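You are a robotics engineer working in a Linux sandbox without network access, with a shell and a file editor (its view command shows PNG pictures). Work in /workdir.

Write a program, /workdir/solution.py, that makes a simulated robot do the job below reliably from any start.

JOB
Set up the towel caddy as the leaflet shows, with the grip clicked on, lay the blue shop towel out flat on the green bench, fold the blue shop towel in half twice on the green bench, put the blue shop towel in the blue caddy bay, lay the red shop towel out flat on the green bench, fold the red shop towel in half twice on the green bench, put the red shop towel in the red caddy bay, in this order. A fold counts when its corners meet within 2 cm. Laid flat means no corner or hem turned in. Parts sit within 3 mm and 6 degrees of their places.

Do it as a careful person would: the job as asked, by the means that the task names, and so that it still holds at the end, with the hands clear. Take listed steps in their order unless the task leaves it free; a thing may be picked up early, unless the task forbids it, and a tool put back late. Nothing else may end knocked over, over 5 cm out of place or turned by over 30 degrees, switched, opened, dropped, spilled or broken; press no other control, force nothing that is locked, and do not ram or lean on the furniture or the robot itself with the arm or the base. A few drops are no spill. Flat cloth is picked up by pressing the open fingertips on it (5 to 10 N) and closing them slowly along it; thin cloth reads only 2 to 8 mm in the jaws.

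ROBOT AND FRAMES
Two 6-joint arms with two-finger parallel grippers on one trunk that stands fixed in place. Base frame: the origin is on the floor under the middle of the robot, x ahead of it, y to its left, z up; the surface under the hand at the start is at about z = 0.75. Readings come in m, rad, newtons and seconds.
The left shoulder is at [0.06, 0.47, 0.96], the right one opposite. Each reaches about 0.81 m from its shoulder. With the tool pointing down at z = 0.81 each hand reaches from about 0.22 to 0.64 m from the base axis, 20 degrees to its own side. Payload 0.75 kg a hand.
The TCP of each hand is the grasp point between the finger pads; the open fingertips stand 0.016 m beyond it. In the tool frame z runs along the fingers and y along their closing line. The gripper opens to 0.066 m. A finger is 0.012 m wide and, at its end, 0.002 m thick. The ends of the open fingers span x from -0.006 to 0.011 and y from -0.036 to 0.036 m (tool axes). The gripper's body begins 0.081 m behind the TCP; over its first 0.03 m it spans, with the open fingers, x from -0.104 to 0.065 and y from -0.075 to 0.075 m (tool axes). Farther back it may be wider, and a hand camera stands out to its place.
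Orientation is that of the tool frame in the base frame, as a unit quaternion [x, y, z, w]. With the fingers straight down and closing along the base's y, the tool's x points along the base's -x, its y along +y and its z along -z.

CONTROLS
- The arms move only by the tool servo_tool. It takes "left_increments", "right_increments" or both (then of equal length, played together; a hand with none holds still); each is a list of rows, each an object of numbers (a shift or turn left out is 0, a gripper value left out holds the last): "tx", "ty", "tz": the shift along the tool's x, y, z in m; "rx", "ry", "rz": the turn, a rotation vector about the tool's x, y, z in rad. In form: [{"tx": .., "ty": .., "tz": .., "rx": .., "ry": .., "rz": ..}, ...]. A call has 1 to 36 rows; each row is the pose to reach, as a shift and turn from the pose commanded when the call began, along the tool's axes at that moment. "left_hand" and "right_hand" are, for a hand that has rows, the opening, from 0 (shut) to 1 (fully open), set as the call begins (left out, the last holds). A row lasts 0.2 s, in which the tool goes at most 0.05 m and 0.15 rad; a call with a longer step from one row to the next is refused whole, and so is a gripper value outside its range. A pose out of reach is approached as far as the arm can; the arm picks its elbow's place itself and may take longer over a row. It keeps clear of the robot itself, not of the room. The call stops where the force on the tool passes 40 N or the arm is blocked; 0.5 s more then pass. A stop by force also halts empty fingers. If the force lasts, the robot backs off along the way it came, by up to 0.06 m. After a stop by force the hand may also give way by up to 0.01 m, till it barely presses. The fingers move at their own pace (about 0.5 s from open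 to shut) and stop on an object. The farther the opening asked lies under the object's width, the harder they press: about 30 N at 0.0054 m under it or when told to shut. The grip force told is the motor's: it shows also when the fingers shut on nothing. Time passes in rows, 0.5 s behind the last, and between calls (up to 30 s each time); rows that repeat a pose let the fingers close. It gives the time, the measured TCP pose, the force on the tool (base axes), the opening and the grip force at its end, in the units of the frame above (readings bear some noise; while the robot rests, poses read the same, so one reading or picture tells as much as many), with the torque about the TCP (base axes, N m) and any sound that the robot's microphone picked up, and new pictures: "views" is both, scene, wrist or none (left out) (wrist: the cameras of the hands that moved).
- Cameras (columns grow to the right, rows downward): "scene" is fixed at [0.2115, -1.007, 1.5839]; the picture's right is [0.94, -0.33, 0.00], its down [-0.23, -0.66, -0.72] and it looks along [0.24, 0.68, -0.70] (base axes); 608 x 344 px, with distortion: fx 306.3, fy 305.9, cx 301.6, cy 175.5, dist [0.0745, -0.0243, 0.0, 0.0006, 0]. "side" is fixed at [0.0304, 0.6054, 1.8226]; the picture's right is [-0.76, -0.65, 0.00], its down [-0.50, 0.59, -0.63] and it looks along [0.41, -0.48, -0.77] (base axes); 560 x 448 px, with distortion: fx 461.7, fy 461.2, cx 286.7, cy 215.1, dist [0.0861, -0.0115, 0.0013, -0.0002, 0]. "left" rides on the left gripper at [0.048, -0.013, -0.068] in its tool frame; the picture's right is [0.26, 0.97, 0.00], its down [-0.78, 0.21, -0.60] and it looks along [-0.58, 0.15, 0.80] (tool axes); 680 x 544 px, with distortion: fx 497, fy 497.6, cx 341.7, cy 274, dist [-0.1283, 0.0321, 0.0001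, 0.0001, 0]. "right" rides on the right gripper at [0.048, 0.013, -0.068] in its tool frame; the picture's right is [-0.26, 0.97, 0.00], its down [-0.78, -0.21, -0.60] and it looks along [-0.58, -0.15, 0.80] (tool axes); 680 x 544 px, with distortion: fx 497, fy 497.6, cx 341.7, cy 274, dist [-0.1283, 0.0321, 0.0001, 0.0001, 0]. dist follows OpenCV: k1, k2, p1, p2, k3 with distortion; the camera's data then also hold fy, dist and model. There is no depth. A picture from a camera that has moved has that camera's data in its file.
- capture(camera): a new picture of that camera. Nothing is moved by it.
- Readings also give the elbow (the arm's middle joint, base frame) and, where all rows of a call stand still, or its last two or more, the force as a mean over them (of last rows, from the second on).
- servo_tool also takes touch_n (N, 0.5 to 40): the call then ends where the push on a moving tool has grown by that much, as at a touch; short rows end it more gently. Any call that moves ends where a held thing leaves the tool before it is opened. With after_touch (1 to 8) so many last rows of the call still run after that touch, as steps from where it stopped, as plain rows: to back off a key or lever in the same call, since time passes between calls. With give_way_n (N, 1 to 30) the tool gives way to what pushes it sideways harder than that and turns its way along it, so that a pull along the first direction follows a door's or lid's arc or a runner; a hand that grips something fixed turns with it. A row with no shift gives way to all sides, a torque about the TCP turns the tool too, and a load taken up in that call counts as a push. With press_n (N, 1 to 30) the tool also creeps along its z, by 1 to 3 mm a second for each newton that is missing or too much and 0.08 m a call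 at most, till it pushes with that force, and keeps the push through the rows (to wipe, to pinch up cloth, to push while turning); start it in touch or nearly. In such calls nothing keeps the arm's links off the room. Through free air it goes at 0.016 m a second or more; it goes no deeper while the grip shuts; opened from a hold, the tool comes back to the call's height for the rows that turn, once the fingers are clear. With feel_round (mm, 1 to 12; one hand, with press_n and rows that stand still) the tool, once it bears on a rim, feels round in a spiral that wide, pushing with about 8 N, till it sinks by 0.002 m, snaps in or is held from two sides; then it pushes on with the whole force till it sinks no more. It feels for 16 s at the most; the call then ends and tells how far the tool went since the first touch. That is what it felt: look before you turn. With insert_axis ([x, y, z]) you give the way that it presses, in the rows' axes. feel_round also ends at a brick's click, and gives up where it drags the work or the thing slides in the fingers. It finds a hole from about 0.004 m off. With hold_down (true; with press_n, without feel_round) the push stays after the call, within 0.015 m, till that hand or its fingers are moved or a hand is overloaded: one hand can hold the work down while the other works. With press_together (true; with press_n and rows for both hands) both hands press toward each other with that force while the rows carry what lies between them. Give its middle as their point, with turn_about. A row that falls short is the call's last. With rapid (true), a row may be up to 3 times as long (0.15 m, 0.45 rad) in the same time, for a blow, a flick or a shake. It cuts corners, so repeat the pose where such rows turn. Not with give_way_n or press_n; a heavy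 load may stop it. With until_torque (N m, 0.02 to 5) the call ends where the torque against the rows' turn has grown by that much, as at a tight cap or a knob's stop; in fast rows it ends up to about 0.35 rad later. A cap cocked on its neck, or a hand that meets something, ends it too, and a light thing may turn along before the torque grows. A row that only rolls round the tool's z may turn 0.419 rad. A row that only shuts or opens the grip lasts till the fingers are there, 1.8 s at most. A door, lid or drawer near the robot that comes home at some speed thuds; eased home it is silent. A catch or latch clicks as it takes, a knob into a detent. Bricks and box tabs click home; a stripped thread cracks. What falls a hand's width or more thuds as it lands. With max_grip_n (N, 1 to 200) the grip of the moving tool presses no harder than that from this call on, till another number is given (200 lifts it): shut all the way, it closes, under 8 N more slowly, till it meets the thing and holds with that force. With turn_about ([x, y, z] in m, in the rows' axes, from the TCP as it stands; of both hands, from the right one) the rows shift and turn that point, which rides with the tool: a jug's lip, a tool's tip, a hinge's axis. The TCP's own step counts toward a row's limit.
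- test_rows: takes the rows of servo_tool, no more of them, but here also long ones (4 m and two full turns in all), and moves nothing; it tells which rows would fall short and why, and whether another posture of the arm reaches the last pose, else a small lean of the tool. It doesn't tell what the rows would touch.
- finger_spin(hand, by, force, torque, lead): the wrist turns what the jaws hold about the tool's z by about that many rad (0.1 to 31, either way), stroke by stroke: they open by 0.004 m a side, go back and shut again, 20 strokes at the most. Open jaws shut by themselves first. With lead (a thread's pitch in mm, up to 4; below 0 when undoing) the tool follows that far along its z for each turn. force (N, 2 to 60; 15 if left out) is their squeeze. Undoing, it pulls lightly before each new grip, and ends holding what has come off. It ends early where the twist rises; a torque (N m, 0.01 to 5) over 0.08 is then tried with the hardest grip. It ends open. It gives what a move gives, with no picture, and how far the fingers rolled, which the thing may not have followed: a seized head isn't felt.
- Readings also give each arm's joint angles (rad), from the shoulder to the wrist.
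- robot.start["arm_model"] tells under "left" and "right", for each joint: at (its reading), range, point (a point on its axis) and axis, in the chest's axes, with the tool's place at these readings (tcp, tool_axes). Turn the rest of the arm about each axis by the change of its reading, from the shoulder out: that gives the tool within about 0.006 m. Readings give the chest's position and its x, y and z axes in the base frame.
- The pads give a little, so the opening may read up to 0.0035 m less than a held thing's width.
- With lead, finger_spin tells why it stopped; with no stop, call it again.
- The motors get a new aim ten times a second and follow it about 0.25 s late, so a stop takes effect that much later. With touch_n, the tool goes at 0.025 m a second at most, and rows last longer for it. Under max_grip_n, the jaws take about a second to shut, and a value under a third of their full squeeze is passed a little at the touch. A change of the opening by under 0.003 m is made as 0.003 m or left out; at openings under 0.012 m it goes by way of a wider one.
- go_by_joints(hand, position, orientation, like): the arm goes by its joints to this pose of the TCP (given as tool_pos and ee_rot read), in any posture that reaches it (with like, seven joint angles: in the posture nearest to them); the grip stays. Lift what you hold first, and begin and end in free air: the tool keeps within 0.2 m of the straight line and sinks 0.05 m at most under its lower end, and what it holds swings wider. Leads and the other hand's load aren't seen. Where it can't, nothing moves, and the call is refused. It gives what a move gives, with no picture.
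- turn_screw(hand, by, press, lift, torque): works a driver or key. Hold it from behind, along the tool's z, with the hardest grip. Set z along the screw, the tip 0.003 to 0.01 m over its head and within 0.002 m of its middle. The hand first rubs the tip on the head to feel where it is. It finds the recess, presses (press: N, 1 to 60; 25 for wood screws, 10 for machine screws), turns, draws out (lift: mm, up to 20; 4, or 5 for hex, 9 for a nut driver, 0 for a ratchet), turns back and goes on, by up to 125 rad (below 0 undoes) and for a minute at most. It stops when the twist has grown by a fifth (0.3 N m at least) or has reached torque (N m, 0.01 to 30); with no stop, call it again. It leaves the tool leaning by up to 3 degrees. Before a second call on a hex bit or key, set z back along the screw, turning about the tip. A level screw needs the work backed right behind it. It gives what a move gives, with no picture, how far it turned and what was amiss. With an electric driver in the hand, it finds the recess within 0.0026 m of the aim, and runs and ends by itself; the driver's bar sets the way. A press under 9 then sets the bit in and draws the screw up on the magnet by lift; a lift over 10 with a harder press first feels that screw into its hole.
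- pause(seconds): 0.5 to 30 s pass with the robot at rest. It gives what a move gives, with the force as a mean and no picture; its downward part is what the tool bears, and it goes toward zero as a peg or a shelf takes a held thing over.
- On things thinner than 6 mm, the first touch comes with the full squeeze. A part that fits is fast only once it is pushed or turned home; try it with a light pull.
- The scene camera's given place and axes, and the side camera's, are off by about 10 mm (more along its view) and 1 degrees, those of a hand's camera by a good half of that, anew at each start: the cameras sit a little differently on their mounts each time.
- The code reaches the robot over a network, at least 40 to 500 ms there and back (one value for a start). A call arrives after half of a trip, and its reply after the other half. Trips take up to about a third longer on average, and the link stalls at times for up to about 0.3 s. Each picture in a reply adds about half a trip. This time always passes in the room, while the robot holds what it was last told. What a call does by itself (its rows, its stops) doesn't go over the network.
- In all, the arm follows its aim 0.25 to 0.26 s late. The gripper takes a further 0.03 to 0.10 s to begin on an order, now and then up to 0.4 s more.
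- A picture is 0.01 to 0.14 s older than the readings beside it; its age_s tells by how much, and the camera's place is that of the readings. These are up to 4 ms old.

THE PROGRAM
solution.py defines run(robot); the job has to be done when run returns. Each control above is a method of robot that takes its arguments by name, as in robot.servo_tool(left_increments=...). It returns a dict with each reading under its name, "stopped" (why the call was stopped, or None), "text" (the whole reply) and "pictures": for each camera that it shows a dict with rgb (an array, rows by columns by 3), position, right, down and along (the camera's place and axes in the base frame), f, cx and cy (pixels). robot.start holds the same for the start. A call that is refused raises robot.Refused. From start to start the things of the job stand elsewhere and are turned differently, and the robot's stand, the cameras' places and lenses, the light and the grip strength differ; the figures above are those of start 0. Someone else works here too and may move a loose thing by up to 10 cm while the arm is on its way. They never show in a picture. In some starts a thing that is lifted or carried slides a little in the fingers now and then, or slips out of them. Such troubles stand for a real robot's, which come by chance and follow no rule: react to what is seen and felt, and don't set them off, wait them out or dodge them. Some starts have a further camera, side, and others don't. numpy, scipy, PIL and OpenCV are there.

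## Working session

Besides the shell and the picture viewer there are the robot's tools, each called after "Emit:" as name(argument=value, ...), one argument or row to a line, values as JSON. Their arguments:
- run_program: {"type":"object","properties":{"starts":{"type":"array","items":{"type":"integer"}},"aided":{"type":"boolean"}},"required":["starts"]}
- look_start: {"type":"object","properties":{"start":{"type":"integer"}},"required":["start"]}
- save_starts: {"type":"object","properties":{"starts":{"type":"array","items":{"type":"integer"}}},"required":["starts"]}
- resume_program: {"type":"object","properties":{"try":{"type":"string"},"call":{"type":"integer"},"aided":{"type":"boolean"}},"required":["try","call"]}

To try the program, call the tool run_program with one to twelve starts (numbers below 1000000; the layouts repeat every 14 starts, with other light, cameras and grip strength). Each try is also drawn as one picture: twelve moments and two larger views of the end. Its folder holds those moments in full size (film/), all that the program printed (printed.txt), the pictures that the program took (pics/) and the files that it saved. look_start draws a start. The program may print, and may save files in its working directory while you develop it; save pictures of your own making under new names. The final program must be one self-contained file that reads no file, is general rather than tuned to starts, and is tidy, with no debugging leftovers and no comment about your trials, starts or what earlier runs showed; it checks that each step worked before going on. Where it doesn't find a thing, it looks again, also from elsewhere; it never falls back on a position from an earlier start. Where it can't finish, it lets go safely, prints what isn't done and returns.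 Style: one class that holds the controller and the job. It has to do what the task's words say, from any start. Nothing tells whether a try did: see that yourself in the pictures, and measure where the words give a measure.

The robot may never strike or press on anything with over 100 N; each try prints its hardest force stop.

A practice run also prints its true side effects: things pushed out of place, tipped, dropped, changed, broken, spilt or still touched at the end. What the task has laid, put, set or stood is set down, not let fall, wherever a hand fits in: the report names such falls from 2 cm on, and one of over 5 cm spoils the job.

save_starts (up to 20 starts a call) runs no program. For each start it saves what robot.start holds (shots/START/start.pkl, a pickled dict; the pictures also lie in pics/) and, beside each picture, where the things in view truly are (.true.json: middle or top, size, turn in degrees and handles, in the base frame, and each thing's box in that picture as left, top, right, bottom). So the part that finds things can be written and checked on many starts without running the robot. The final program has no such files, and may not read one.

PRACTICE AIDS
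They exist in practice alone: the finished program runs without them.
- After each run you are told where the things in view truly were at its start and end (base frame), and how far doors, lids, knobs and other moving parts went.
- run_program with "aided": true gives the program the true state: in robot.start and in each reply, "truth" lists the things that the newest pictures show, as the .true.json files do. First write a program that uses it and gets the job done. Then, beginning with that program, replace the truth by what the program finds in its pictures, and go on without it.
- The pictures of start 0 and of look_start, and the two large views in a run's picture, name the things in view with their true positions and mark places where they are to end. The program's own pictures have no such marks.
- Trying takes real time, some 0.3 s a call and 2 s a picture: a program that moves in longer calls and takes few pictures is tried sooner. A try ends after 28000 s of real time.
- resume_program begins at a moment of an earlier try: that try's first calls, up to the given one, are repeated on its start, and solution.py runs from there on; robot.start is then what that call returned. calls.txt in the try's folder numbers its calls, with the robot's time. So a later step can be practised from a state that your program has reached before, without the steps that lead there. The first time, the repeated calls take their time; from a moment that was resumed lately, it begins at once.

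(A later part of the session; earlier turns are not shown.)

```bash
cd /workdir && cat src/p0_head.py src/p1_init.py src/p2_motion.py
```

```text
"""Sets up the towel caddy, then flattens, folds and stows the two shop towels.

World coordinates are the robot's base frame. The caddy's frame has its origin on the bench
under the caddy's middle, u along the caddy toward the RED bay, v to the left and z up.
A pose is a pair (position, rotation matrix).
"""
import itertools
from types import SimpleNamespace

import cv2
import numpy as np
from scipy import ndimage
from scipy.optimize import least_squares
from scipy.spatial.transform import Rotation

HANDS = ("left", "right")
UP = np.array([0.0, 0.0, 1.0])
BENCH_Z = 0.75
JAW = 0.066                      # full opening
FINGERTIP = np.array([0.0039, 0.0, 0.0155])

# Arm: the six live joints among the seven readings, and how stiffly their motors hold (N m/rad).
JOINTS = [0, 1, 3, 4, 5, 6]
STIFFNESS = np.array([80.0, 135.0, 200.0, 30.0, 60.0, 12.0])
ROW_TIME, ROW_SHIFT, ROW_TURN, MAX_ROWS = 0.2, 0.049, 0.147, 36

# Where the hands wait, and their views of the caddy for calibration: the TCP's offset from the
# caddy's middle (m), then yaw, pitch and roll (degrees).
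PARKED = {"left": (0.27, 0.40, 1.05), "right": (0.27, -0.45, 1.08)}
CADDY_VIEWS = {
    "right": [(0.04, -0.08, 0.21, 85, 12, 10), (0.01, -0.08, 0.22, 70, -5, 35), (-0.09, 0.12, 0.25, 70, -40, -35),
              (-0.18, 0.04, 0.19, 5, 35, 10), (-0.09, 0.23, 0.20, -30, 30, -35), (-0.01, 0.14, 0.19, -55, 0, -35),
              (0.06, -0.03, 0.34, -110, -40, -25), (-0.14, -0.01, 0.24, -105, -35, 40)],
    "left": [(0.03, 0.48, 0.22, -120, 40, 35), (-0.10, 0.46, 0.38, -125, 10, 50), (-0.15, 0.33, 0.29, -120, -25, 40),
             (-0.01, 0.39, 0.19, -60, 40, -50), (-0.13, 0.27, 0.27, 0, -35, -50), (-0.13, 0.38, 0.24, 0, -10, -50)]}

# How far the joints' zeros, the camera's place and turn and the shoulder's place and tilt may be off.
CALIBRATION_SPREAD = [0.015] * 3 + [0.06, 0.04, 0.04] + [0.01] * 3 + [0.015] * 3 + [0.005, 0.005, 0.002] + [0.006] * 2

# The caddy, in its own frame.
CADDY_U, CADDY_V, RIM, FLOOR = 0.206, 0.101, 0.045, 0.006
LABELS = {"red": 0.094, "blue": -0.100}
SPARE_SLOT = (0.190, 0.0, FLOOR)

# Looks at the caddy: the place (u, v), the camera's distance and the hand's yaw and pitch (degrees).
SURVEYS = [[(0.10, 0, 0.30, 0, -5), (-0.04, 0, 0.30, 0, -50), (-0.10, 0, 0.28, 0, -28)],
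           [(0.08, 0, 0.33, 90, -20), (-0.08, 0, 0.33, 90, -20), (0, 0, 0.33, -80, -20), (0.16, 0, 0.25, 0, -15)],
           [(0, 0, 0.36, 0, -30), (-0.1, 0.2, 0.33, 0, -25), (0.12, 0.2, 0.33, 0, -10), (-0.1, -0.17, 0.3, 0, -25),
            (0.1, -0.17, 0.3, 0, -10)]]
STANDING = [0.01, 0.01, 0.0002, 0.002, 0.002, 0.1]      # how far a standing part may be from a guess

# The parts, in the leaflet's order. Each is a plate across the caddy with its origin in the middle of
# its foot: half of its outline (v, z), its thickness and how its edges are rounded. hold is the height
# of the fingertips on it and entry its height over the seat where it first meets the caddy. It goes in
# leaning toward +u or -u, so that one edge catches while it slides in from beside its place.
CLIP = dict(outline=[(0.025, 0), (0.025, 0.040)], thick=0.015, rounded=0.0005, hold=0.029, by_ends=True,
            entry=0.030, notch=0.008, feel=2, push=8)
DIVIDER = SimpleNamespace(
    name="divider", colour="brown", outline=[(0.094, 0), (0.094, 0.039), (0.045, 0.060), (0.030, 0.060), (0.030, 0.072)],
    thick=0.008, rounded=0.0, hold=0.050, by_ends=False, pitch=0.0, seat=(0, 0, FLOOR), pause=0.05, entry=0.039,
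    notch=0.0, lean=0.26, beside=-0.0025, feel=4, push=4, view=(0.0, 0, 0.27, 0, 5))
GRIP = SimpleNamespace(
    name="grip", colour="grey", outline=[(0.042, 0), (0.042, 0.026)], thick=0.020, rounded=0.003, hold=0.010,
    by_ends=False, pitch=0.0, seat=(0, 0, 0.066), pause=0.0, entry=0.012, notch=0.0, lean=-0.26, beside=-0.003,
    feel=4, push=28, view=(0.02, 0, 0.27, 0, 5))
PARTS = [DIVIDER, GRIP,
         SimpleNamespace(name="red clip", colour="red", pitch=0.1, seat=(0.203, 0, 0.015), pause=-0.17, lean=-0.26,
                         beside=-0.003, view=(0.15, 0, 0.22, 0, 0), **CLIP),
         SimpleNamespace(name="blue clip", colour="blue", pitch=-0.3, seat=(-0.203, 0, 0.015), pause=0.0, lean=0.26,
                         beside=0.003, view=(-0.15, 0, 0.22, 170, 0), **CLIP)]

# The towels: their side, and the middle of the place where they are laid out and folded.
SIDE = 0.278
WORK = np.array([0.415, -0.015, BENCH_Z])
TOWEL_PLACES = [(0.40, 0.25), WORK[:2], (0.62, 0.05), (0.62, 0.38), (0.28, 0.42), (0.40, -0.38)]
TOWEL_VIEWS = [("right", (0.3, -0.45)), ("left", (0.3, 0.45)), ("left", (-0.5, 0.0))]
INSET = 0.016                    # from a towel's side to the hand on its hem

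# The way of a hem that is lifted and laid away from the robot (x, height), and the arc of a fold
# (both as shares of its length).
LIFT = [(0.33, 0.22), (0.27, 0.31), (0.235, 0.30)]
LAY = [(0.235, 0.27), (0.285, 0.25), (0.345, 0.22), (0.405, 0.16), (0.46, 0.085), (0.50, 0.035), (0.54, 0.006)]
ARC = [(0.1, 0.11), (0.3, 0.29), (0.5, 0.40), (0.7, 0.31), (0.87, 0.16), (0.97, 0.05), (1.0, 0.0)]

# The way of a folded towel's spine over the caddy's left side into a bay (v, z), and the looks at the bays.
STOW = [(0.17, 0.155), (0.12, 0.135), (0.06, 0.125), (0.015, 0.095), (-0.02, 0.055), (-0.042, 0.02)]
BAY_VIEWS = {colour: [(u, 0, 0.33, 90, -35), (u, 0, 0.33, -135, -35)] for colour, u in LABELS.items()}


class JobError(Exception):
    """A step could not be finished."""


def turn(vector):
    """Rotation matrix of a rotation vector."""
    return cv2.Rodrigues(np.asarray(vector, float))[0]


def turn_of(matrix):
    """Rotation vector of a rotation matrix."""
    return Rotation.from_matrix(matrix).as_rotvec()


def unit(vector):
    vector = np.asarray(vector, float)
    return vector / (np.linalg.norm(vector, axis=-1, keepdims=True) + 1e-12)


def wrap(angle):
    return (angle + np.pi) % (2 * np.pi) - np.pi


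def heading(angle):
    return np.array([np.cos(angle), np.sin(angle), 0.0])


def bearing(vector):
    return float(np.arctan2(vector[1], vector[0]))


def at(point, height):
    """The point above the bench at this height."""
    return np.array([point[0], point[1], BENCH_Z + height])


def hand_down(yaw, pitch=0.0, roll=0.0):
    """Fingers down, the camera looking toward yaw; pitch leans them ahead, roll to the left."""
    return turn([0, 0, yaw]) @ turn([0, -pitch, 0]) @ turn([roll, 0, 0]) @ np.diag([-1.0, 1.0, -1.0])


def fingertips_at(point, rotation):
    """The tool's pose that puts the fingertips at the point."""
    return np.asarray(point, float) - rotation @ FINGERTIP, rotation


def fingertips_of(pose):
    return pose[0] + pose[1] @ FINGERTIP


def fingertips_over(point, rotation, height=0.0):
    """The tool's pose with the fingertips over the point and their lowest corner at this height."""
    return fingertips_at(at(point, height + 0.005 * abs(rotation[2, 0])), rotation)


def body_of(pose):
    """The corners of a box round the gripper's body."""
    return pose[0] + np.array(list(itertools.product((-0.105, 0.07), (-0.075, 0.075), (-0.081, -0.14)))) @ pose[1].T


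def placed(u=0.0, v=0.0, z=0.0):
    return np.array([u, v, z], float), np.eye(3)


def raised(pose, height):
    return pose[0] + height * UP, pose[1]


def compose(a, b):
    return a[0] + a[1] @ b[0], a[1] @ b[1]


def invert(a):
    return -a[1].T @ a[0], a[1].T


def blend(a, b, share):
    return a[0] + share * (b[0] - a[0]), turn(share * turn_of(b[1] @ a[1].T)) @ a[1]


def nudge(pose, step):
    """The pose shifted and turned in place by a six-vector in the outer frame."""
    return pose[0] + step[:3], turn(step[3:]) @ pose[1]


def gap(a, b):
    """The six-vector that nudges pose a into pose b."""
    return np.r_[b[0] - a[0], turn_of(b[1] @ a[1].T)]


def project(view, camera, points):
    """Pixels of points, for the view's lens at this camera pose."""
    local = (np.reshape(points, (-1, 3)) - camera[0]) @ camera[1]
    x, y = local[:, :2].T / np.maximum(local[:, 2], 1e-3)
    r2 = np.minimum(x * x + y * y, 2.0)
    k1, k2, p1, p2 = view.dist[:4]
    radial = 1 + k1 * r2 + k2 * r2 * r2
    bent = np.c_[x * radial + 2 * p1 * x * y + p2 * (r2 + 2 * x * x),
                 y * radial + p1 * (r2 + 2 * y * y) + 2 * p2 * x * y]
    return bent * view.lens.diagonal()[:2] + view.lens[:2, 2]


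def rays(view, pixels):
    """World directions of pixels."""
    flat = cv2.undistortPoints(np.reshape(pixels, (-1, 1, 2)).astype(float), view.lens, view.dist)[:, 0]
    return np.c_[flat, np.ones(len(flat))] @ view.camera[1].T


def on_level(view, pixels, height):
    """Where pixels lie if they are at this height over the bench."""
    way = rays(view, pixels)
    return view.camera[0] + way * ((BENCH_Z + height - view.camera[0][2]) / way[:, 2:])


def sample(image, pixels):
    """The values of an image or a mask at pixels (a two-dimensional array of them), zero outside."""
    pixels = pixels.astype(np.float32)
    values = cv2.remap(image, pixels[..., 0], pixels[..., 1], cv2.INTER_LINEAR, borderValue=0)
    return values / np.float32(255 if image.ndim == 2 else 1)


def grid(low, high, step, height=0.0):
    """Points over the bench: rows run along x, columns along y."""
    x, y = np.meshgrid(np.arange(low[0], high[0], step), np.arange(low[1], high[1], step), indexing="ij")
    return np.dstack([x, y, np.full_like(x, BENCH_Z + height)])


def pixels_of(view, points):
    """The pixels of a grid of world points; those behind the camera lie far outside."""
    pixels = project(view, view.camera, points).reshape(*points.shape[:-1], 2)
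    local = (points - view.camera[0]) @ view.camera[1]
    pixels[np.linalg.norm(local[..., :2], axis=-1) > 1.3 * local[..., 2]] = -100
    return pixels


def chroma(rgb, blur=0.8):
    """Log red/green, log blue/green and brightness."""
    image = cv2.GaussianBlur(rgb.astype(np.float32), (0, 0), blur) + 2
    return np.log(image[..., 0] / image[..., 1]), np.log(image[..., 2] / image[..., 1]), image.max(2)


def edge(start, end, outward, inside, outside, spacing=0.004):
    """A straight edge of a model, between two kinds of colour."""
    start, end = np.array(start, float), np.array(end, float)
    length = np.linalg.norm(end - start)
    along = np.linspace(0.0015, length - 0.0015, max(3, int(length / spacing)))
    return SimpleNamespace(points=start + along[:, None] * unit(end - start), tangent=unit(end - start),
                           outward=np.array(outward, float), inside=inside, outside=outside)


class TowelJob:
    """The controller of both arms and the job they do."""

    def __init__(self, robot):
        self.robot = robot
        self.state = robot.start
        self.arms = {hand: self.make_arm(hand) for hand in HANDS}
        for hand, arm in self.arms.items():
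            picture = robot.start["pictures"][hand]
            arm.command = arm.goal = self.read_pose(hand)
            arm.mount = arm.read_mount = compose(invert(arm.goal), self.read_camera(picture))
            arm.gains = self.white_balance(picture["rgb"])
        self.caddy = self.held = None
        self.chance = np.random.default_rng(0)

    # ------------------------------------------------------------------ kinematics

    def make_arm(self, hand):
        start = self.robot.start
        model = start["arm_model"][hand]
        chest, axes = np.array(start["chest position"]), np.array(start["chest axes"]).T
        limits = np.array(model["range"])[JOINTS]
        tool = Rotation.from_matrix(axes @ np.array(model["tool_axes"]).T).as_matrix()
        return SimpleNamespace(
            home=np.array(model["at"])[JOINTS], low=limits[:, 0], high=limits[:, 1],
            points=chest + np.array(model["point"])[JOINTS] @ axes.T,
            axes=unit(np.array(model["axis"])[JOINTS] @ axes.T),
            tool=(chest + axes @ np.array(model["tcp"]), tool),
            offset=np.zeros(6), base=(np.zeros(3), np.eye(3)), way=np.zeros(6), opening=1.0, lost=True)

    def forward(self, hand, q):
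        """The tool's pose and Jacobian at these joint angles."""
        arm = self.arms[hand]
        (shift, rotation), axes, points = arm.base, [], []
        for axis, point, angle in zip(arm.axes, arm.points, q - arm.home):
            axes.append(rotation @ axis)
            points.append(rotation @ point + shift)
            rotation = rotation @ turn(axis * angle)
            shift = points[-1] - rotation @ point
        pose = compose((shift, rotation), arm.tool)
        axes = np.array(axes)
        return pose, np.vstack([np.cross(axes, pose[0] - np.array(points)).T, axes.T])

    def inverse(self, hand, pose, seed):
        """Joint angles near the seed for this pose, and how far they miss it."""
        q = np.array(seed, float)
        for _ in range(40):
            now, jacobian = self.forward(hand, q)
            miss = gap(now, pose)
            if np.abs(miss).max() < 1e-5:
                break
            step = np.linalg.solve(jacobian.T @ jacobian + 1e-5 * np.eye(6), jacobian.T @ miss)
            q += step * min(1.0, 0.4 / np.abs(step).max())
        return q, np.abs(miss).max()

    def posture(self, hand, pose, margin=0.06):
        """Elbow-up joint angles for this pose, or None where it is not comfortably in reach."""
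        arm = self.arms[hand]
        side = np.sign(arm.axes[0][2])
        wrist = pose[0] - 0.2 * pose[1][:, 2] - arm.points[1]
        if np.linalg.norm(wrist) > 0.6 - margin / 8:
            return None
        azimuth = bearing(wrist)
        roll = wrap(azimuth - bearing(turn([0, 0, -np.pi / 2]) @ pose[1][:, 1]))
        q, miss = self.inverse(hand, pose, [side * azimuth, 0.3, 1.6, 0.0, 1.3, side * roll])
        inside = (q > arm.low + margin).all() and (q < arm.high - margin).all()
        return q if miss < 1e-4 and inside and q[4] > 0.25 else None

    def read_pose(self, hand):
        rotation = Rotation.from_quat(self.state[hand + "_ee_rot"]).as_matrix()
        return compose(self.arms[hand].base, (np.array(self.state[hand + "_tool_pos"]), rotation))

    def joints(self, hand):
        """The true joint angles: the motors' readings plus their calibrated offsets."""
        seed = np.array(self.state[hand + "_joint angles"])[JOINTS]
        return self.inverse(hand, self.read_pose(hand), seed)[0] + self.arms[hand].offset

    def pose(self, hand):
        return self.forward(hand, self.joints(hand))[0]

    def width(self, hand):
        return self.state[hand + "_gripper_width"]

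    # ---------------------------------------------------------------------- motion

    @staticmethod
    def lag(q, way):
        """How far each joint rests from its command after moving that way (sag and friction)."""
        upper, fore, tool = np.sin([q[1] + 0.197, q[1] + q[2], q[1] + q[2] + q[4]])
        rising = [-2.8, -13.8 + 8.9 * upper + 13.5 * fore + 4.9 * tool, -1.0, -2.3, -4.6, -2.9]
        falling = [2.8, 9.5 + 26.4 * upper + 19.2 * fore + 5.1 * tool, 14.5, 2.3, 3.0, 2.9]
        return (np.array(rising) * (1 + way) + np.array(falling) * (1 - way)) / 2000

    def commands(self, hand, path, forces):
        """Poses to command so that the soft arm follows the path and pushes with the forces."""
        arm = self.arms[hand]
        q = anchor = self.joints(hand)
        way, poses = arm.way.copy(), []
        for pose, force in zip(path, forces):
            q, miss = self.inverse(hand, pose, q)
            if miss > 1e-3 or (q < arm.low).any() or (q > arm.high).any():
                raise JobError(f"the {hand} hand cannot reach {np.round(pose[0], 2)}")
            moved = np.abs(q - anchor) > 0.0008
            way[moved], anchor = np.sign(q - anchor)[moved], np.where(moved, q, anchor)
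            bend = self.forward(hand, q)[1][:3].T @ force / STIFFNESS
            poses.append(self.forward(hand, q - arm.offset - self.lag(q, way) + bend)[0])
        return poses, way

    def servo(self, commands, grip=None, **options):
        """Plays commanded poses, as many for each hand. Returns why it stopped early, if it did."""
        queue = [{hand: self.arms[hand].command for hand in commands}]
        for poses in zip(*commands.values()):
            last, row = queue[-1], dict(zip(commands, poses))
            steps = [gap(last[hand], row[hand]) for hand in commands]
            parts = int(max(max(np.linalg.norm(s[:3]) / ROW_SHIFT, np.linalg.norm(s[3:]) / ROW_TURN)
                            for s in steps) / (2.9 if options.get("rapid") else 1)) + 1
            queue += [{hand: blend(last[hand], row[hand], k / parts) for hand in commands}
                      for k in range(1, parts + 1)]
        for first in range(1, len(queue), MAX_ROWS):
            rows, call = queue[first:first + MAX_ROWS], dict(options)
            for hand in commands:
                arm = self.arms[hand]
                shifts = [compose(invert(arm.command), row[hand]) for row in rows]
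                call[hand + "_increments"] = [
                    dict(zip(("tx", "ty", "tz", "rx", "ry", "rz"), map(float, (*p, *turn_of(r)))))
                    for p, r in shifts]
                if grip and hand in grip:
                    call[hand + "_hand"] = arm.opening = float(np.clip(grip[hand], 0, 1))
            self.state = self.robot.servo_tool(**call)
            for hand in commands:
                self.arms[hand].command = rows[-1][hand]
            stopped = self.state["stopped"] or next(
                (news for news in ("out of reach", "commanded pose") if news in self.state["text"]), None)
            if stopped:
                for hand in commands:
                    self.arms[hand].lost = True
                return stopped
        return None

    def jump(self, hand, pose, q=None):
        """Goes by the joints through free air; this also makes the commanded pose known again."""
        arm = self.arms[hand]
        q = self.posture(hand, pose, 0.02) if q is None else q
        if q is None:
            raise JobError(f"the {hand} hand cannot reach {np.round(pose[0], 2)}")
        way = q - self.joints(hand)
        way = np.sign(way) * (np.abs(way) > 0.003)
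        motors = q - arm.offset - self.lag(q, way)
        command = self.forward(hand, motors)[0]
        position, rotation = compose(invert(arm.base), command)
        self.state = self.robot.go_by_joints(
            hand=hand, position=position.tolist(), orientation=Rotation.from_matrix(rotation).as_quat().tolist(),
            like=np.insert(motors, 2, 0.0).tolist())
        arm.command, arm.goal, arm.way, arm.lost = command, pose, way, False

    def try_jump(self, hand, pose):
        """Jumps to the pose if there is a way, and tells whether there was."""
        try:
            self.jump(hand, pose)
        except (JobError, self.robot.Refused):
            return False
        return True

    def follow(self, paths, grip=None, forces=None, **options):
        """Follows one pose a row with each hand. Returns why it stopped early, if it did."""
        commands = {}
        for hand, path in paths.items():
            arm = self.arms[hand]
            if arm.lost:
                self.jump(hand, self.pose(hand), self.joints(hand))
            push = (forces or {}).get(hand, np.zeros(3))
            commands[hand], arm.way = self.commands(hand, path, np.broadcast_to(push, (len(path), 3)))
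            arm.goal = path[-1]
        return self.servo(commands, grip, **options)

    def move(self, routes, speed=0.2, rest=0, **options):
        """Eases each hand through its waypoints (poses, or points at the same orientation)."""
        legs = {}
        for hand, route in routes.items():
            legs[hand] = [self.pose(hand)]
            facing = self.arms[hand].goal[1]
            for stop in route if isinstance(route, list) else [route]:
                facing = stop[1] if isinstance(stop, tuple) else facing
                legs[hand].append(stop if isinstance(stop, tuple) else (np.array(stop, float), facing))
        times = np.max([[max(np.linalg.norm(step[:3]) / speed, np.linalg.norm(step[3:]) / 0.62, 0.01)
                         for step in map(gap, leg[:-1], leg[1:])] for leg in legs.values()], axis=0)
        marks = np.r_[0, np.cumsum(times)]
        count = int(np.ceil(marks[-1] / ROW_TIME)) + 1
        pace = np.minimum(1, np.minimum(np.arange(count) + 0.6, np.arange(count, 0, -1) - 0.4))
        places = np.interp(np.cumsum(pace) / pace.sum() * marks[-1], marks, np.arange(len(marks)))
        paths = {hand: [blend(leg[k], leg[k + 1], place - k)
                        for place in places for k in [min(int(place), len(leg) - 2)]] + [leg[-1]] * rest
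                 for hand, leg in legs.items()}
        return self.follow(paths, **options)

    def hold(self, hands, rows=1, **options):
        """Keeps the commanded poses for some rows, as while the fingers move."""
        return self.servo({hand: [self.arms[hand].command] * rows for hand in hands}, **options)
```

```bash
cd /workdir && cat src/p6_towel_vision.py src/p7_towel.py
```

```text
    # ---------------------------------------------------------------- seeing a towel

    def views_of(self, place, distance=0.42):
        """Views of a place on the bench from three sides."""
        views = []
        for hand, slant in TOWEL_VIEWS:
            self.park(HANDS[hand == "left"])
            pose = self.vantage(hand, at(place, 0), distance, slant)
            if pose is not None and self.try_jump(hand, pose):
                views.append(self.look(hand))
        return views

    @staticmethod
    def votes_for(colour, view, points):
        """1 where the view shows cloth at the points, -1 where it shows the ground, else 0."""
        pixels = pixels_of(view, points)
        seen, cloth, green, wood = (sample(view.masks[kind], pixels) for kind in ("seen", colour, "green", "wood"))
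        return cv2.GaussianBlur(seen * (cloth - np.maximum(green, wood) * (1 - cloth)), (0, 0), 0.8)

    def outline_towel(self, colour, views, place, height=0.001):
        """The towel's footprint and its outline, anticlockwise in steps of a millimetre. None if there is none.

        A raised edge lies elsewhere in each view, a flat one doesn't; blur is that spread, in mm.
        """
        points = grid(np.subtract(place[:2], 0.3), np.add(place[:2], 0.3), 0.001, height)
        votes = np.array([self.votes_for(colour, view, points) for view in views])
        outer = (votes.max(0) > 0.3) & (points[..., 0] < 0.82) & (points[..., 1] < 0.53)
        inner = outer & (votes.min(0) > -0.3)
        most = cv2.morphologyEx((outer & (votes.mean(0) > 0.05)).astype(np.uint8), cv2.MORPH_OPEN, np.ones((3, 3)))
        contour = max(cv2.findContours(most, cv2.RETR_EXTERNAL, cv2.CHAIN_APPROX_NONE)[0], key=cv2.contourArea,
                      default=None)
        if contour is None or cv2.contourArea(contour) < 8000:
            return None
        most = cv2.drawContours(np.zeros_like(most), [contour], 0, 1, -1) > 0
        ring = ndimage.gaussian_filter1d(contour[:, 0, ::-1].astype(float), 1.2, axis=0, mode="wrap")
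        lengths = np.r_[0, np.cumsum(np.linalg.norm(np.diff(ring, axis=0, append=ring[:1]), axis=1))]
        ring = np.transpose([np.interp(np.arange(lengths[-1] - 0.5), lengths[:-1], x, period=lengths[-1])
                             for x in ring.T])
        outward = unit(np.roll(ring, -4, 0) - np.roll(ring, 4, 0))[:, ::-1] * [1, -1]
        blur = sum(ndimage.map_coordinates((outer & ~inner).astype(np.float32), (ring + k * outward).T, order=1)
                   for k in range(-7, 8))
        outline = at(points[0, 0], 0) + 0.001 * np.c_[ring + 0.5 * outward, np.zeros(len(ring))]
        return SimpleNamespace(colour=colour, points=points, inner=inner & most, outer=outer, outline=outline,
                               blur=blur, area=most.sum() * 1e-6, centre=at(points[most].mean(0), 0))

    def find_towel(self, colour, guess=None):
        """Looks for the towel, first where it is expected."""
        for place in ([] if guess is None else [guess]) + TOWEL_PLACES:
            for _ in range(3):
                views = self.views_of(place)
                towel = self.outline_towel(colour, views, place) if views else None
                if not towel:
                    break
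                if np.linalg.norm(towel.centre[:2] - place[:2]) < 0.06 + max(0.0, 0.05 - towel.area):
                    return self.seen(towel, views)
                place = towel.centre
        raise JobError(f"the {colour} towel is not to be seen")

    def unmoved(self, towel, view, point):
        """Whether the view shows the towel round this point as it was mapped."""
        near = np.linalg.norm(towel.points[..., :2] - point[:2], axis=2) < 0.045
        votes = self.votes_for(towel.colour, view, towel.points)
        cloth = votes[near & ndimage.binary_erosion(towel.inner, iterations=4)]
        ground = votes[near & ~ndimage.binary_dilation(towel.outer, iterations=4)]
        self.log("unmoved", len(cloth), (cloth < -0.5).mean(), len(ground), (ground > 0.5).mean() if len(ground) else 0)
        return (cloth < -0.5).sum() <= 0.12 * len(cloth) and (ground > 0.5).sum() <= 0.35 * len(ground)

    @staticmethod
    def corners_of(towel):
        """The outline's corners, each with its two legs and with how unlike a flat corner of the cloth it is."""
        def shifted(steps):
            return np.roll(towel.outline, -steps, 0)

        ahead, behind = unit(shifted(22) - shifted(5)), unit(shifted(-22) - shifted(-5))
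        sine = np.cross(ahead, behind)[:, 2]
        angle = np.arctan2(sine, (ahead * behind).sum(1)) % (2 * np.pi)
        tips = shifted(5) + ahead * (np.cross(shifted(-5) - shifted(5), behind)[:, 2] / np.maximum(sine, 0.3))[:, None]
        blunt = np.linalg.norm(tips - towel.outline, axis=1)
        tip_blur, leg_blur = (ndimage.uniform_filter1d(towel.blur, size, mode="wrap") for size in (13, 45))
        doubt = np.abs(angle - np.pi / 2) / 0.45 + np.maximum(blunt - 0.002, 0) / 0.003 + tip_blur / 4 + leg_blur / 4
        best = np.flatnonzero(doubt == ndimage.minimum_filter1d(doubt, 61, mode="wrap"))
        return sorted((SimpleNamespace(index=k, point=towel.outline[k], ahead=ahead[k], behind=behind[k], doubt=doubt[k])
                       for k in best), key=lambda corner: corner.doubt)

    @staticmethod
    def quad_of(towel):
        """The towel as a four-sided figure: its corners anticlockwise, and each side's length and blur."""
        angle = np.radians(cv2.minAreaRect(towel.outline[:, :2].astype(np.float32))[2])
        tips = [int(np.argmax(towel.outline @ heading(angle + (k + 0.5) * np.pi / 2))) for k in range(4)]
        corners = towel.outline[tips]
        blurs = [np.roll(towel.blur, -start)[:(end - start) % len(towel.blur) + 1].mean()
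                 for start, end in zip(tips, np.roll(tips, -1))]
        return SimpleNamespace(corners=corners, blurs=np.array(blurs),
                               sides=np.linalg.norm(np.roll(corners, -1, 0) - corners, axis=1))

    def folds_of(self, towel):
        """How often the towel is neatly folded in half, as far as its outline tells. None if it lies otherwise."""
        quad = self.quad_of(towel)
        if np.abs(quad.sides - SIDE).max() < 0.024 and towel.area > 0.91 * SIDE ** 2 and quad.blurs.max() < 3.5:
            return 0
        for folds, width in ((1, SIDE), (2, SIDE / 2)):
            if np.abs(np.sort(quad.sides) - [SIDE / 2, SIDE / 2, width, width]).max() < 0.015:
                return folds
        return None

    # -------------------------------------------------------------- handling a towel

    def can_work(self, hand, pose):
        """Whether the hand can be at this pose near the bench, clear of the room and of the robot's body."""
        return self.clear_of_room(pose) and body_of(pose)[:, 0].min() > 0.165 and self.posture(hand, pose) is not None

    def holds_cloth(self, hand):
        return 0.0009 < self.width(hand) < 0.02

    def approach(self, towel, poses, opening):
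        """Brings the hands over their poses, by way of a look. Tells whether the towel is still as it was."""
        middle = np.mean([pose[0] for pose in poses.values()], 0)
        for hand in HANDS:
            if hand not in poses:
                self.park(hand)
        for hand, pose in poses.items():
            self.jump(hand, (pose[0] + 0.09 * UP + 0.03 * unit(pose[0] - middle), pose[1]))
        self.move({hand: raised(pose, 0.07) for hand, pose in poses.items()}, grip=dict.fromkeys(poses, opening))
        return all(self.unmoved(towel, self.look(hand), fingertips_of(pose)) for hand, pose in poses.items())

    def touch_down(self, poses, force):
        """Lowers the fingertips onto the cloth at the poses and presses them on it."""
        self.move({hand: raised(pose, 0.025) for hand, pose in poses.items()})
        push = np.outer([0, 0, 0, 0.4, 0.8, 1], -force * UP)
        self.follow({hand: [raised(pose, z) for z in (0.016, 0.007, 0.002, 0, 0, 0)] for hand, pose in poses.items()},
                    forces=dict.fromkeys(poses, push))

    def let_go(self, hands, opening=0.45):
        """Opens the hands and lifts them off the cloth."""
        self.follow({hand: [self.arms[hand].goal] * 3 for hand in hands}, grip=dict.fromkeys(hands, opening))
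        self.move({hand: self.pose(hand)[0] + 0.09 * UP for hand in hands}, speed=0.15)
        self.hold(hands, grip=dict.fromkeys(hands, 1.0))

    def slide_towel(self, towel, point, goal, angle):
        """Slides the towel under two fingertips so that it turns by the angle and its point comes to the goal.

        Returns it as it then lies.
        """
        depth = ndimage.distance_transform_edt(towel.inner)
        deep = towel.points[depth > 0.6 * depth.max()]
        middle = at(deep[np.argmin(np.linalg.norm(deep - towel.centre, axis=1))], 0)
        axis = bearing(np.linalg.eigh(np.cov(towel.points[towel.inner][:, :2].T))[1][:, 1])
        end, options = goal + turn(angle * UP) @ (middle - point), []
        for hand, yaw in itertools.product(HANDS, axis + np.arange(8) * np.pi / 4):
            path = [fingertips_over(middle + share * (end - middle), hand_down(yaw + share * angle), 0.002)
                    for share in np.linspace(0, 1, 13)]
            steps = len(list(itertools.takewhile(lambda pose: self.can_work(hand, pose), path)))
            rolls = np.array([self.posture(hand, pose)[5] for pose in path[:steps]])
            steps = min([steps, *(np.flatnonzero(np.abs(np.diff(rolls)) > 1) + 1)])
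            if steps > 1:
                options.append((steps - 0.9 * np.cos(yaw - axis) ** 2 - 0.1 * np.abs(rolls).max(), hand, path[:steps]))
        if not options:
            return towel
        _, hand, path = max(options, key=lambda option: option[0])
        if self.approach(towel, {hand: path[0]}, 1.0):
            self.move({hand: raised(path[0], 0.03)})
            for level in (0.018, 0.012, 0.006, 0.0):
                self.follow({hand: [raised(path[0], level)] * 2}, forces={hand: -2 * UP})
                height = self.pose(hand)[0][2] - path[0][0][2]
                if height > level + 0.001:
                    break
            self.log("slide", hand, len(path), np.degrees(angle), level, height)
            self.move({hand: [raised(pose, max(level, height - 0.001)) for pose in path]}, speed=0.1, rest=1,
                      forces={hand: -3 * UP})
            self.move({hand: self.pose(hand)[0] + 0.09 * UP})
        return self.find_towel(towel.colour, fingertips_of(self.pose(hand)))

    @staticmethod
    def hem_pose(grip, inside, height=0.0, tilt=0.0):
        """The tool's pose with its fingertips this far inside the hem; tilt points them inward."""
        rotation = turn(tilt * np.cross(grip.inward, UP)) @ hand_down(bearing(grip.along), grip.pitch)
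        return fingertips_over(grip.point + inside * grip.inward, rotation, grip.point[2] - BENCH_Z + height)

    def plan_grips(self, hems):
        """Grips on hems, given for each hand as a point, the way along it and the way into the cloth. None if
        the hands cannot be there together."""
        for pitch in np.arange(0.2 * (len(hems) - 1), 0.71, 0.05):
            grips = {hand: SimpleNamespace(point=point, along=along, inward=inward, pitch=pitch)
                     for hand, (point, along, inward) in hems.items()}
            poses = [self.hem_pose(grip, 0.012) for grip in grips.values()]
            ways = np.array([heading(angle) for angle in np.arange(0, np.pi, 0.2)]).T
            apart = len(poses) == 1 or ((body_of(poses[0]) @ ways).min(0) - (body_of(poses[1]) @ ways).max(0)).max() > 0.01
            if apart and all(self.can_work(hand, self.hem_pose(grip, inside, 0, tilt)) for hand, grip in grips.items()
                             for inside, tilt in ((0.012, 0), (0.005, 0.1))):
                return grips
        return None

    def pinch(self, towel, grips):
        """Pinches up the top ply at each grip. Tells whether every hand holds it."""
        poses = {hand: self.hem_pose(grip, 0.012) for hand, grip in grips.items()}
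        if not self.approach(towel, poses, 0.032 / JAW):
            return False
        self.touch_down(poses, 6)
        self.hold(list(grips), 2, grip=dict.fromkeys(grips, 0.0), max_grip_n=30)
        self.log("pinched", [(gap(poses[hand], self.pose(hand))[:3] * 1000, self.width(hand)) for hand in grips])
        return all(map(self.holds_cloth, grips))

    def scoop(self, towel, grips, bite, tilt):
        """Takes all plies at each grip: the inner finger stands on them while the outer one sweeps in from
        the bench. Tells whether every hand holds them."""
        def poses(width):
            return {hand: self.hem_pose(grip, bite - width / 2, width / 2 * np.sin(tilt), tilt)
                    for hand, grip in grips.items()}

        if not self.approach(towel, poses(bite + 0.008), (bite + 0.008) / JAW):
            return False
        self.touch_down(poses(bite + 0.008), 4)
        for width in np.linspace(bite + 0.008, 0.006, 5)[1:]:
            self.follow({hand: [pose] for hand, pose in poses(width).items()},
                        forces={hand: 1.5 * grip.inward - 4 * UP for hand, grip in grips.items()},
                        grip=dict.fromkeys(grips, width / JAW * (width > 0.007)), max_grip_n=30)
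        self.hold(list(grips), 2)
        self.log("scooped", [(gap(poses(0.006)[hand], self.pose(hand))[:3] * 1000, self.width(hand)) for hand in grips])
        return all(map(self.holds_cloth, grips))

    def carry(self, routes, speed):
        """Moves held cloth; after a stop it goes on to the routes' ends. Tells whether every hand still holds it."""
        if self.move(routes, speed):
            self.move({hand: route[-1] for hand, route in routes.items()}, speed)
        return all(map(self.holds_cloth, routes))

    @staticmethod
    def hem_at(corner, side, toward=None):
        """Where to take the hem that runs ahead (side 1) or behind (-1) from a corner."""
        along = corner.ahead if side > 0 else corner.behind
        point = corner.point + INSET * along
        if toward is not None:
            along = heading(bearing(along) + np.clip(wrap(bearing(toward - point) - bearing(along)), -0.35, 0.35))
        return point, along, side * np.cross(UP, along)

    def choose_hem(self, towel, boldness):
        """The two ends of what is most likely one whole hem, with the grips on them if they are in reach."""
        corners, options = self.corners_of(towel)[:6], []
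        for first, second in itertools.permutations(corners, 2):
            between = np.roll(towel.blur, -first.index)[:(second.index - first.index) % len(towel.blur)]
            span = np.linalg.norm(first.point - second.point)
            if 0.11 < span < SIDE + 0.012 and len(between) < 1100 * SIDE and max(first.doubt, second.doubt) < 2.7:
                ends = sorted([self.hem_at(first, 1, second.point), self.hem_at(second, -1, first.point)],
                              key=lambda end: -end[0][1])
                grips = self.plan_grips(dict(zip(HANDS, ends)))
                cost = first.doubt + second.doubt + between.mean() / 3 + 6 * (SIDE - span) + 0.7 * (not grips)
                options.append((cost + boldness * self.chance.normal(), ends, grips))
        self.log("pairs", [(cost, ends[0][0][:2], ends[1][0][:2], bool(g)) for cost, ends, g in sorted(options, key=lambda pair: pair[0])[:3]])
        return min(options, key=lambda option: option[0])[1:] if options else (None, None)

    def present_hem(self, towel, ends):
        """Slides the towel so that these ends lie between the arms. A spread towel would crumple if turned far."""
        middle = (ends[0][0] + ends[1][0]) / 2
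        angle = np.pi / 2 - bearing(ends[0][0] - ends[1][0])
        angle = angle if towel.area < 0.4 * SIDE ** 2 else np.clip(angle, -0.2, 0.2)
        nearest, rightmost, _ = ((towel.outline - middle) @ turn(angle * UP).T).min(0)
        x = max(np.clip(middle[0], 0.37, 0.41), 0.24 - nearest)
        return self.slide_towel(towel, middle, at((x, max(WORK[1], -0.22 - rightmost)), 0), angle)

    def lay_out(self, hands):
        """Lifts the held corners till the towel hangs, and lays it down away from the robot."""
        def way(stops):
            return {hand: [fingertips_over((x, WORK[1] + side * (SIDE / 2 - INSET - 0.001)),
                                           hand_down(-side * np.pi / 2, 0.2), height * (1.5 - 0.25 * len(hands)))
                           for x, height in stops] for hand in hands for side in [1 if hand == "left" else -1]}

        lift = way(LIFT)
        self.carry({hand: [raised(self.arms[hand].goal, 0.06)] + lift[hand] for hand in hands}, 0.2)
        self.log("hanging", [self.width(hand) for hand in hands])
        self.hold(hands, 3)
        self.carry(way(LAY), 0.15)

    def grip_in_caddy(self, towel):
        """A grip in the middle of a towel that lies in or on the caddy, away from the walls. None if it lies clear."""
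        u, v, _ = np.moveaxis(np.abs((towel.points - self.caddy[0]) @ self.caddy[1]), 2, 0)
        beyond = np.maximum(u - CADDY_U, v - CADDY_V)
        if (towel.inner & (beyond < -0.01)).sum() < 2500:
            return None
        free = (beyond < -0.035) & (u > 0.08) | (beyond > 0.03)
        k = np.unravel_index(np.argmax(ndimage.distance_transform_edt(towel.inner) * free), free.shape)
        along, inward, _ = self.caddy[1].T
        return self.plan_grips({"right": (at(towel.points[k], (FLOOR + 0.002) * (beyond[k] < 0)) - 0.012 * inward,
                                          along, inward)})

    def spread(self, towel, boldness):
        """Takes the towel by two corners, or else by one, and lays it out. Returns it as it then lies.

        boldness is how far chance may overrule the choice of corners.
        """
        grips = self.grip_in_caddy(towel)
        for slides_left in range(2, -1, -1) if not grips else ():
            ends, grips = self.choose_hem(towel, boldness)
            if grips or not ends or not slides_left:
                break
            towel = self.present_hem(towel, ends)
        singles = ({hand: self.hem_at(corner, side)} for corner in self.corners_of(towel) for hand in HANDS
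                   for side in (-1, 1))
        grips, place = grips or next(filter(None, map(self.plan_grips, singles)), None), towel.centre
        if not grips:
            raise JobError(f"the {towel.colour} towel is out of reach")
        if self.pinch(towel, grips):
            self.lay_out(list(grips))
            place = WORK
        self.let_go(list(grips))
        return self.find_towel(towel.colour, place)

    def plan_fold(self, towel, width):
        """How the far side of this width is laid on the near one: its turn from facing the robot, and the grips
        where it begins and where it ends (None if out of reach)."""
        quad = self.quad_of(towel)
        sides = np.roll(quad.corners, -1, 0) - quad.corners
        angles = [wrap(np.pi / 2 - bearing(sides[k] - sides[k - 2])) for k in range(4)]
        far = min(range(4), key=lambda k: abs(angles[k]) + 9 * (abs(quad.sides[k] - width) > 0.06))
        far_right, far_left, near_left, near_right = np.roll(quad.corners, -far, 0)
        plans = []
        for left, right in ((far_left, far_right), (near_left, near_right)):
            along = unit(left - right)
            middle, reach = (left + right) / 2, (np.linalg.norm(far_left - far_right) / 2 - INSET) * along
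            plans.append(self.plan_grips({"left": (middle + reach, -along, np.cross(UP, along)),
                                          "right": (middle - reach, along, np.cross(UP, along))}))
        return angles[far], *plans

    def fold(self, towel, width):
        """Folds the towel, which is this wide, in half toward the robot, or first slides it to where that can
        be done. Returns it as it then lies."""
        angle, grips, goals = self.plan_fold(towel, width)
        if not grips or not goals or abs(angle) > 0.3:
            return self.slide_towel(towel, towel.centre, WORK, angle)
        if self.scoop(towel, grips, 0.028, 0.07):
            routes = {}
            for hand, goal in goals.items():
                start, end = self.pose(hand), self.hem_pose(goal, -0.015, 0.011)
                length = np.linalg.norm(end[0] - start[0])
                routes[hand] = [raised(blend(start, end, share), height * length) for share, height in ARC]
            self.carry(routes, 0.12)
        self.let_go(list(grips))
        return self.find_towel(towel.colour, (towel.centre + sum(goal.point for goal in goals.values()) / 2) / 2)

    def stow(self, towel):
        """Takes the folded towel by its spine and draws it over the caddy's side into its bay."""
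        corners = self.quad_of(towel).corners
        sides = np.roll(corners, -1, 0) - corners
        far = np.argmax(sides[:, 1])
        along = unit(sides[far] - sides[far - 2])
        grips = self.plan_grips({"right": (towel.centre + ((corners[far] + sides[far] / 2 - towel.centre)
                                                           @ np.cross(along, UP)) * np.cross(along, UP),
                                           along, np.cross(UP, along))})
        if not grips:
            self.slide_towel(towel, towel.centre, WORK - [SIDE / 4, 0, 0], np.pi / 2 - bearing(along))
            return
        self.survey(BAY_VIEWS[towel.colour][:1])

        def way(stops):
            return [compose(self.caddy, fingertips_at((LABELS[towel.colour], v, z), hand_down(0.0))) for v, z in stops]

        if self.scoop(towel, grips, 0.032, 0.1):
            lift = [self.hem_pose(grips["right"], inside, height) for inside, height in ((0.045, 0.04), (0.08, 0.10), (0.10, 0.16))]
            if self.carry({"right": lift}, 0.1) and self.carry({"right": way(STOW[:1])}, 0.12):
                view = self.look("right")
                sight = None if self.track_caddy(view) else self.sight_caddy(view, self.search_caddy(view))
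                if sight and sight.support > 120:
                    self.place_caddy(sight.pose)
                self.carry({"right": way(STOW)}, 0.08)
        self.let_go(["right"])

    def is_stowed(self, colour):
        """Whether the towel lies folded within its bay."""
        self.park("left")
        views = self.survey(BAY_VIEWS[colour])
        middle = compose(self.caddy, placed(LABELS[colour]))[0]
        towel = self.outline_towel(colour, views, middle, FLOOR + 0.006)
        if not towel:
            return False
        self.seen(towel, views)
        u, v, _ = np.abs((self.quad_of(towel).corners - middle) @ self.caddy[1]).max(0)
        return self.folds_of(towel) == 2 and u < 0.099 and v < CADDY_V

    def put_away(self, colour):
        """Lays the towel out, folds it twice and stows it. What comes next is read from how it lies."""
        towel, folds, passes = self.find_towel(colour), None, 0
        for _ in range(30):
            seen = self.folds_of(towel)
            folds = seen if seen == 0 or (folds is not None and seen in (folds, folds + 1)) else None
            self.log("STATE", colour, folds)
            self.mark(f"{colour}_{self.robot.n}")
            if folds is None:
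                towel, passes = self.spread(towel, 0.3 * max(0, passes - 3)), passes + 1
            elif folds < 2:
                towel = self.fold(towel, SIDE / (folds + 1))
            else:
                self.stow(towel)
                if self.is_stowed(colour):
                    return
                towel = self.find_towel(colour, towel.centre)
        raise JobError(f"the {colour} towel is not folded and stowed")

    # ------------------------------------------------------------------------- job

    def retire(self, hand):
        """Sets down whatever the hand still holds and takes it out of the way."""
        self.move({hand: self.pose(hand)[0] + 0.05 * UP})
        self.park(hand)

    def run(self):
        steps = [("find the caddy", self.calibrate), ("set up the caddy", self.set_up_caddy),
                 ("put away the blue towel", lambda: self.put_away("blue")),
                 ("put away the red towel", lambda: self.put_away("red"))]
        while steps:
            try:
                steps[0][1]()
            except (JobError, self.robot.Refused) as trouble:
                print(f"Stopped: {trouble}. Not done: {', '.join(name for name, _ in steps)}.")
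                break
            steps.pop(0)
        for hand in HANDS:
            self.park(hand)


def run(robot):
    TowelJob(robot).run()
```

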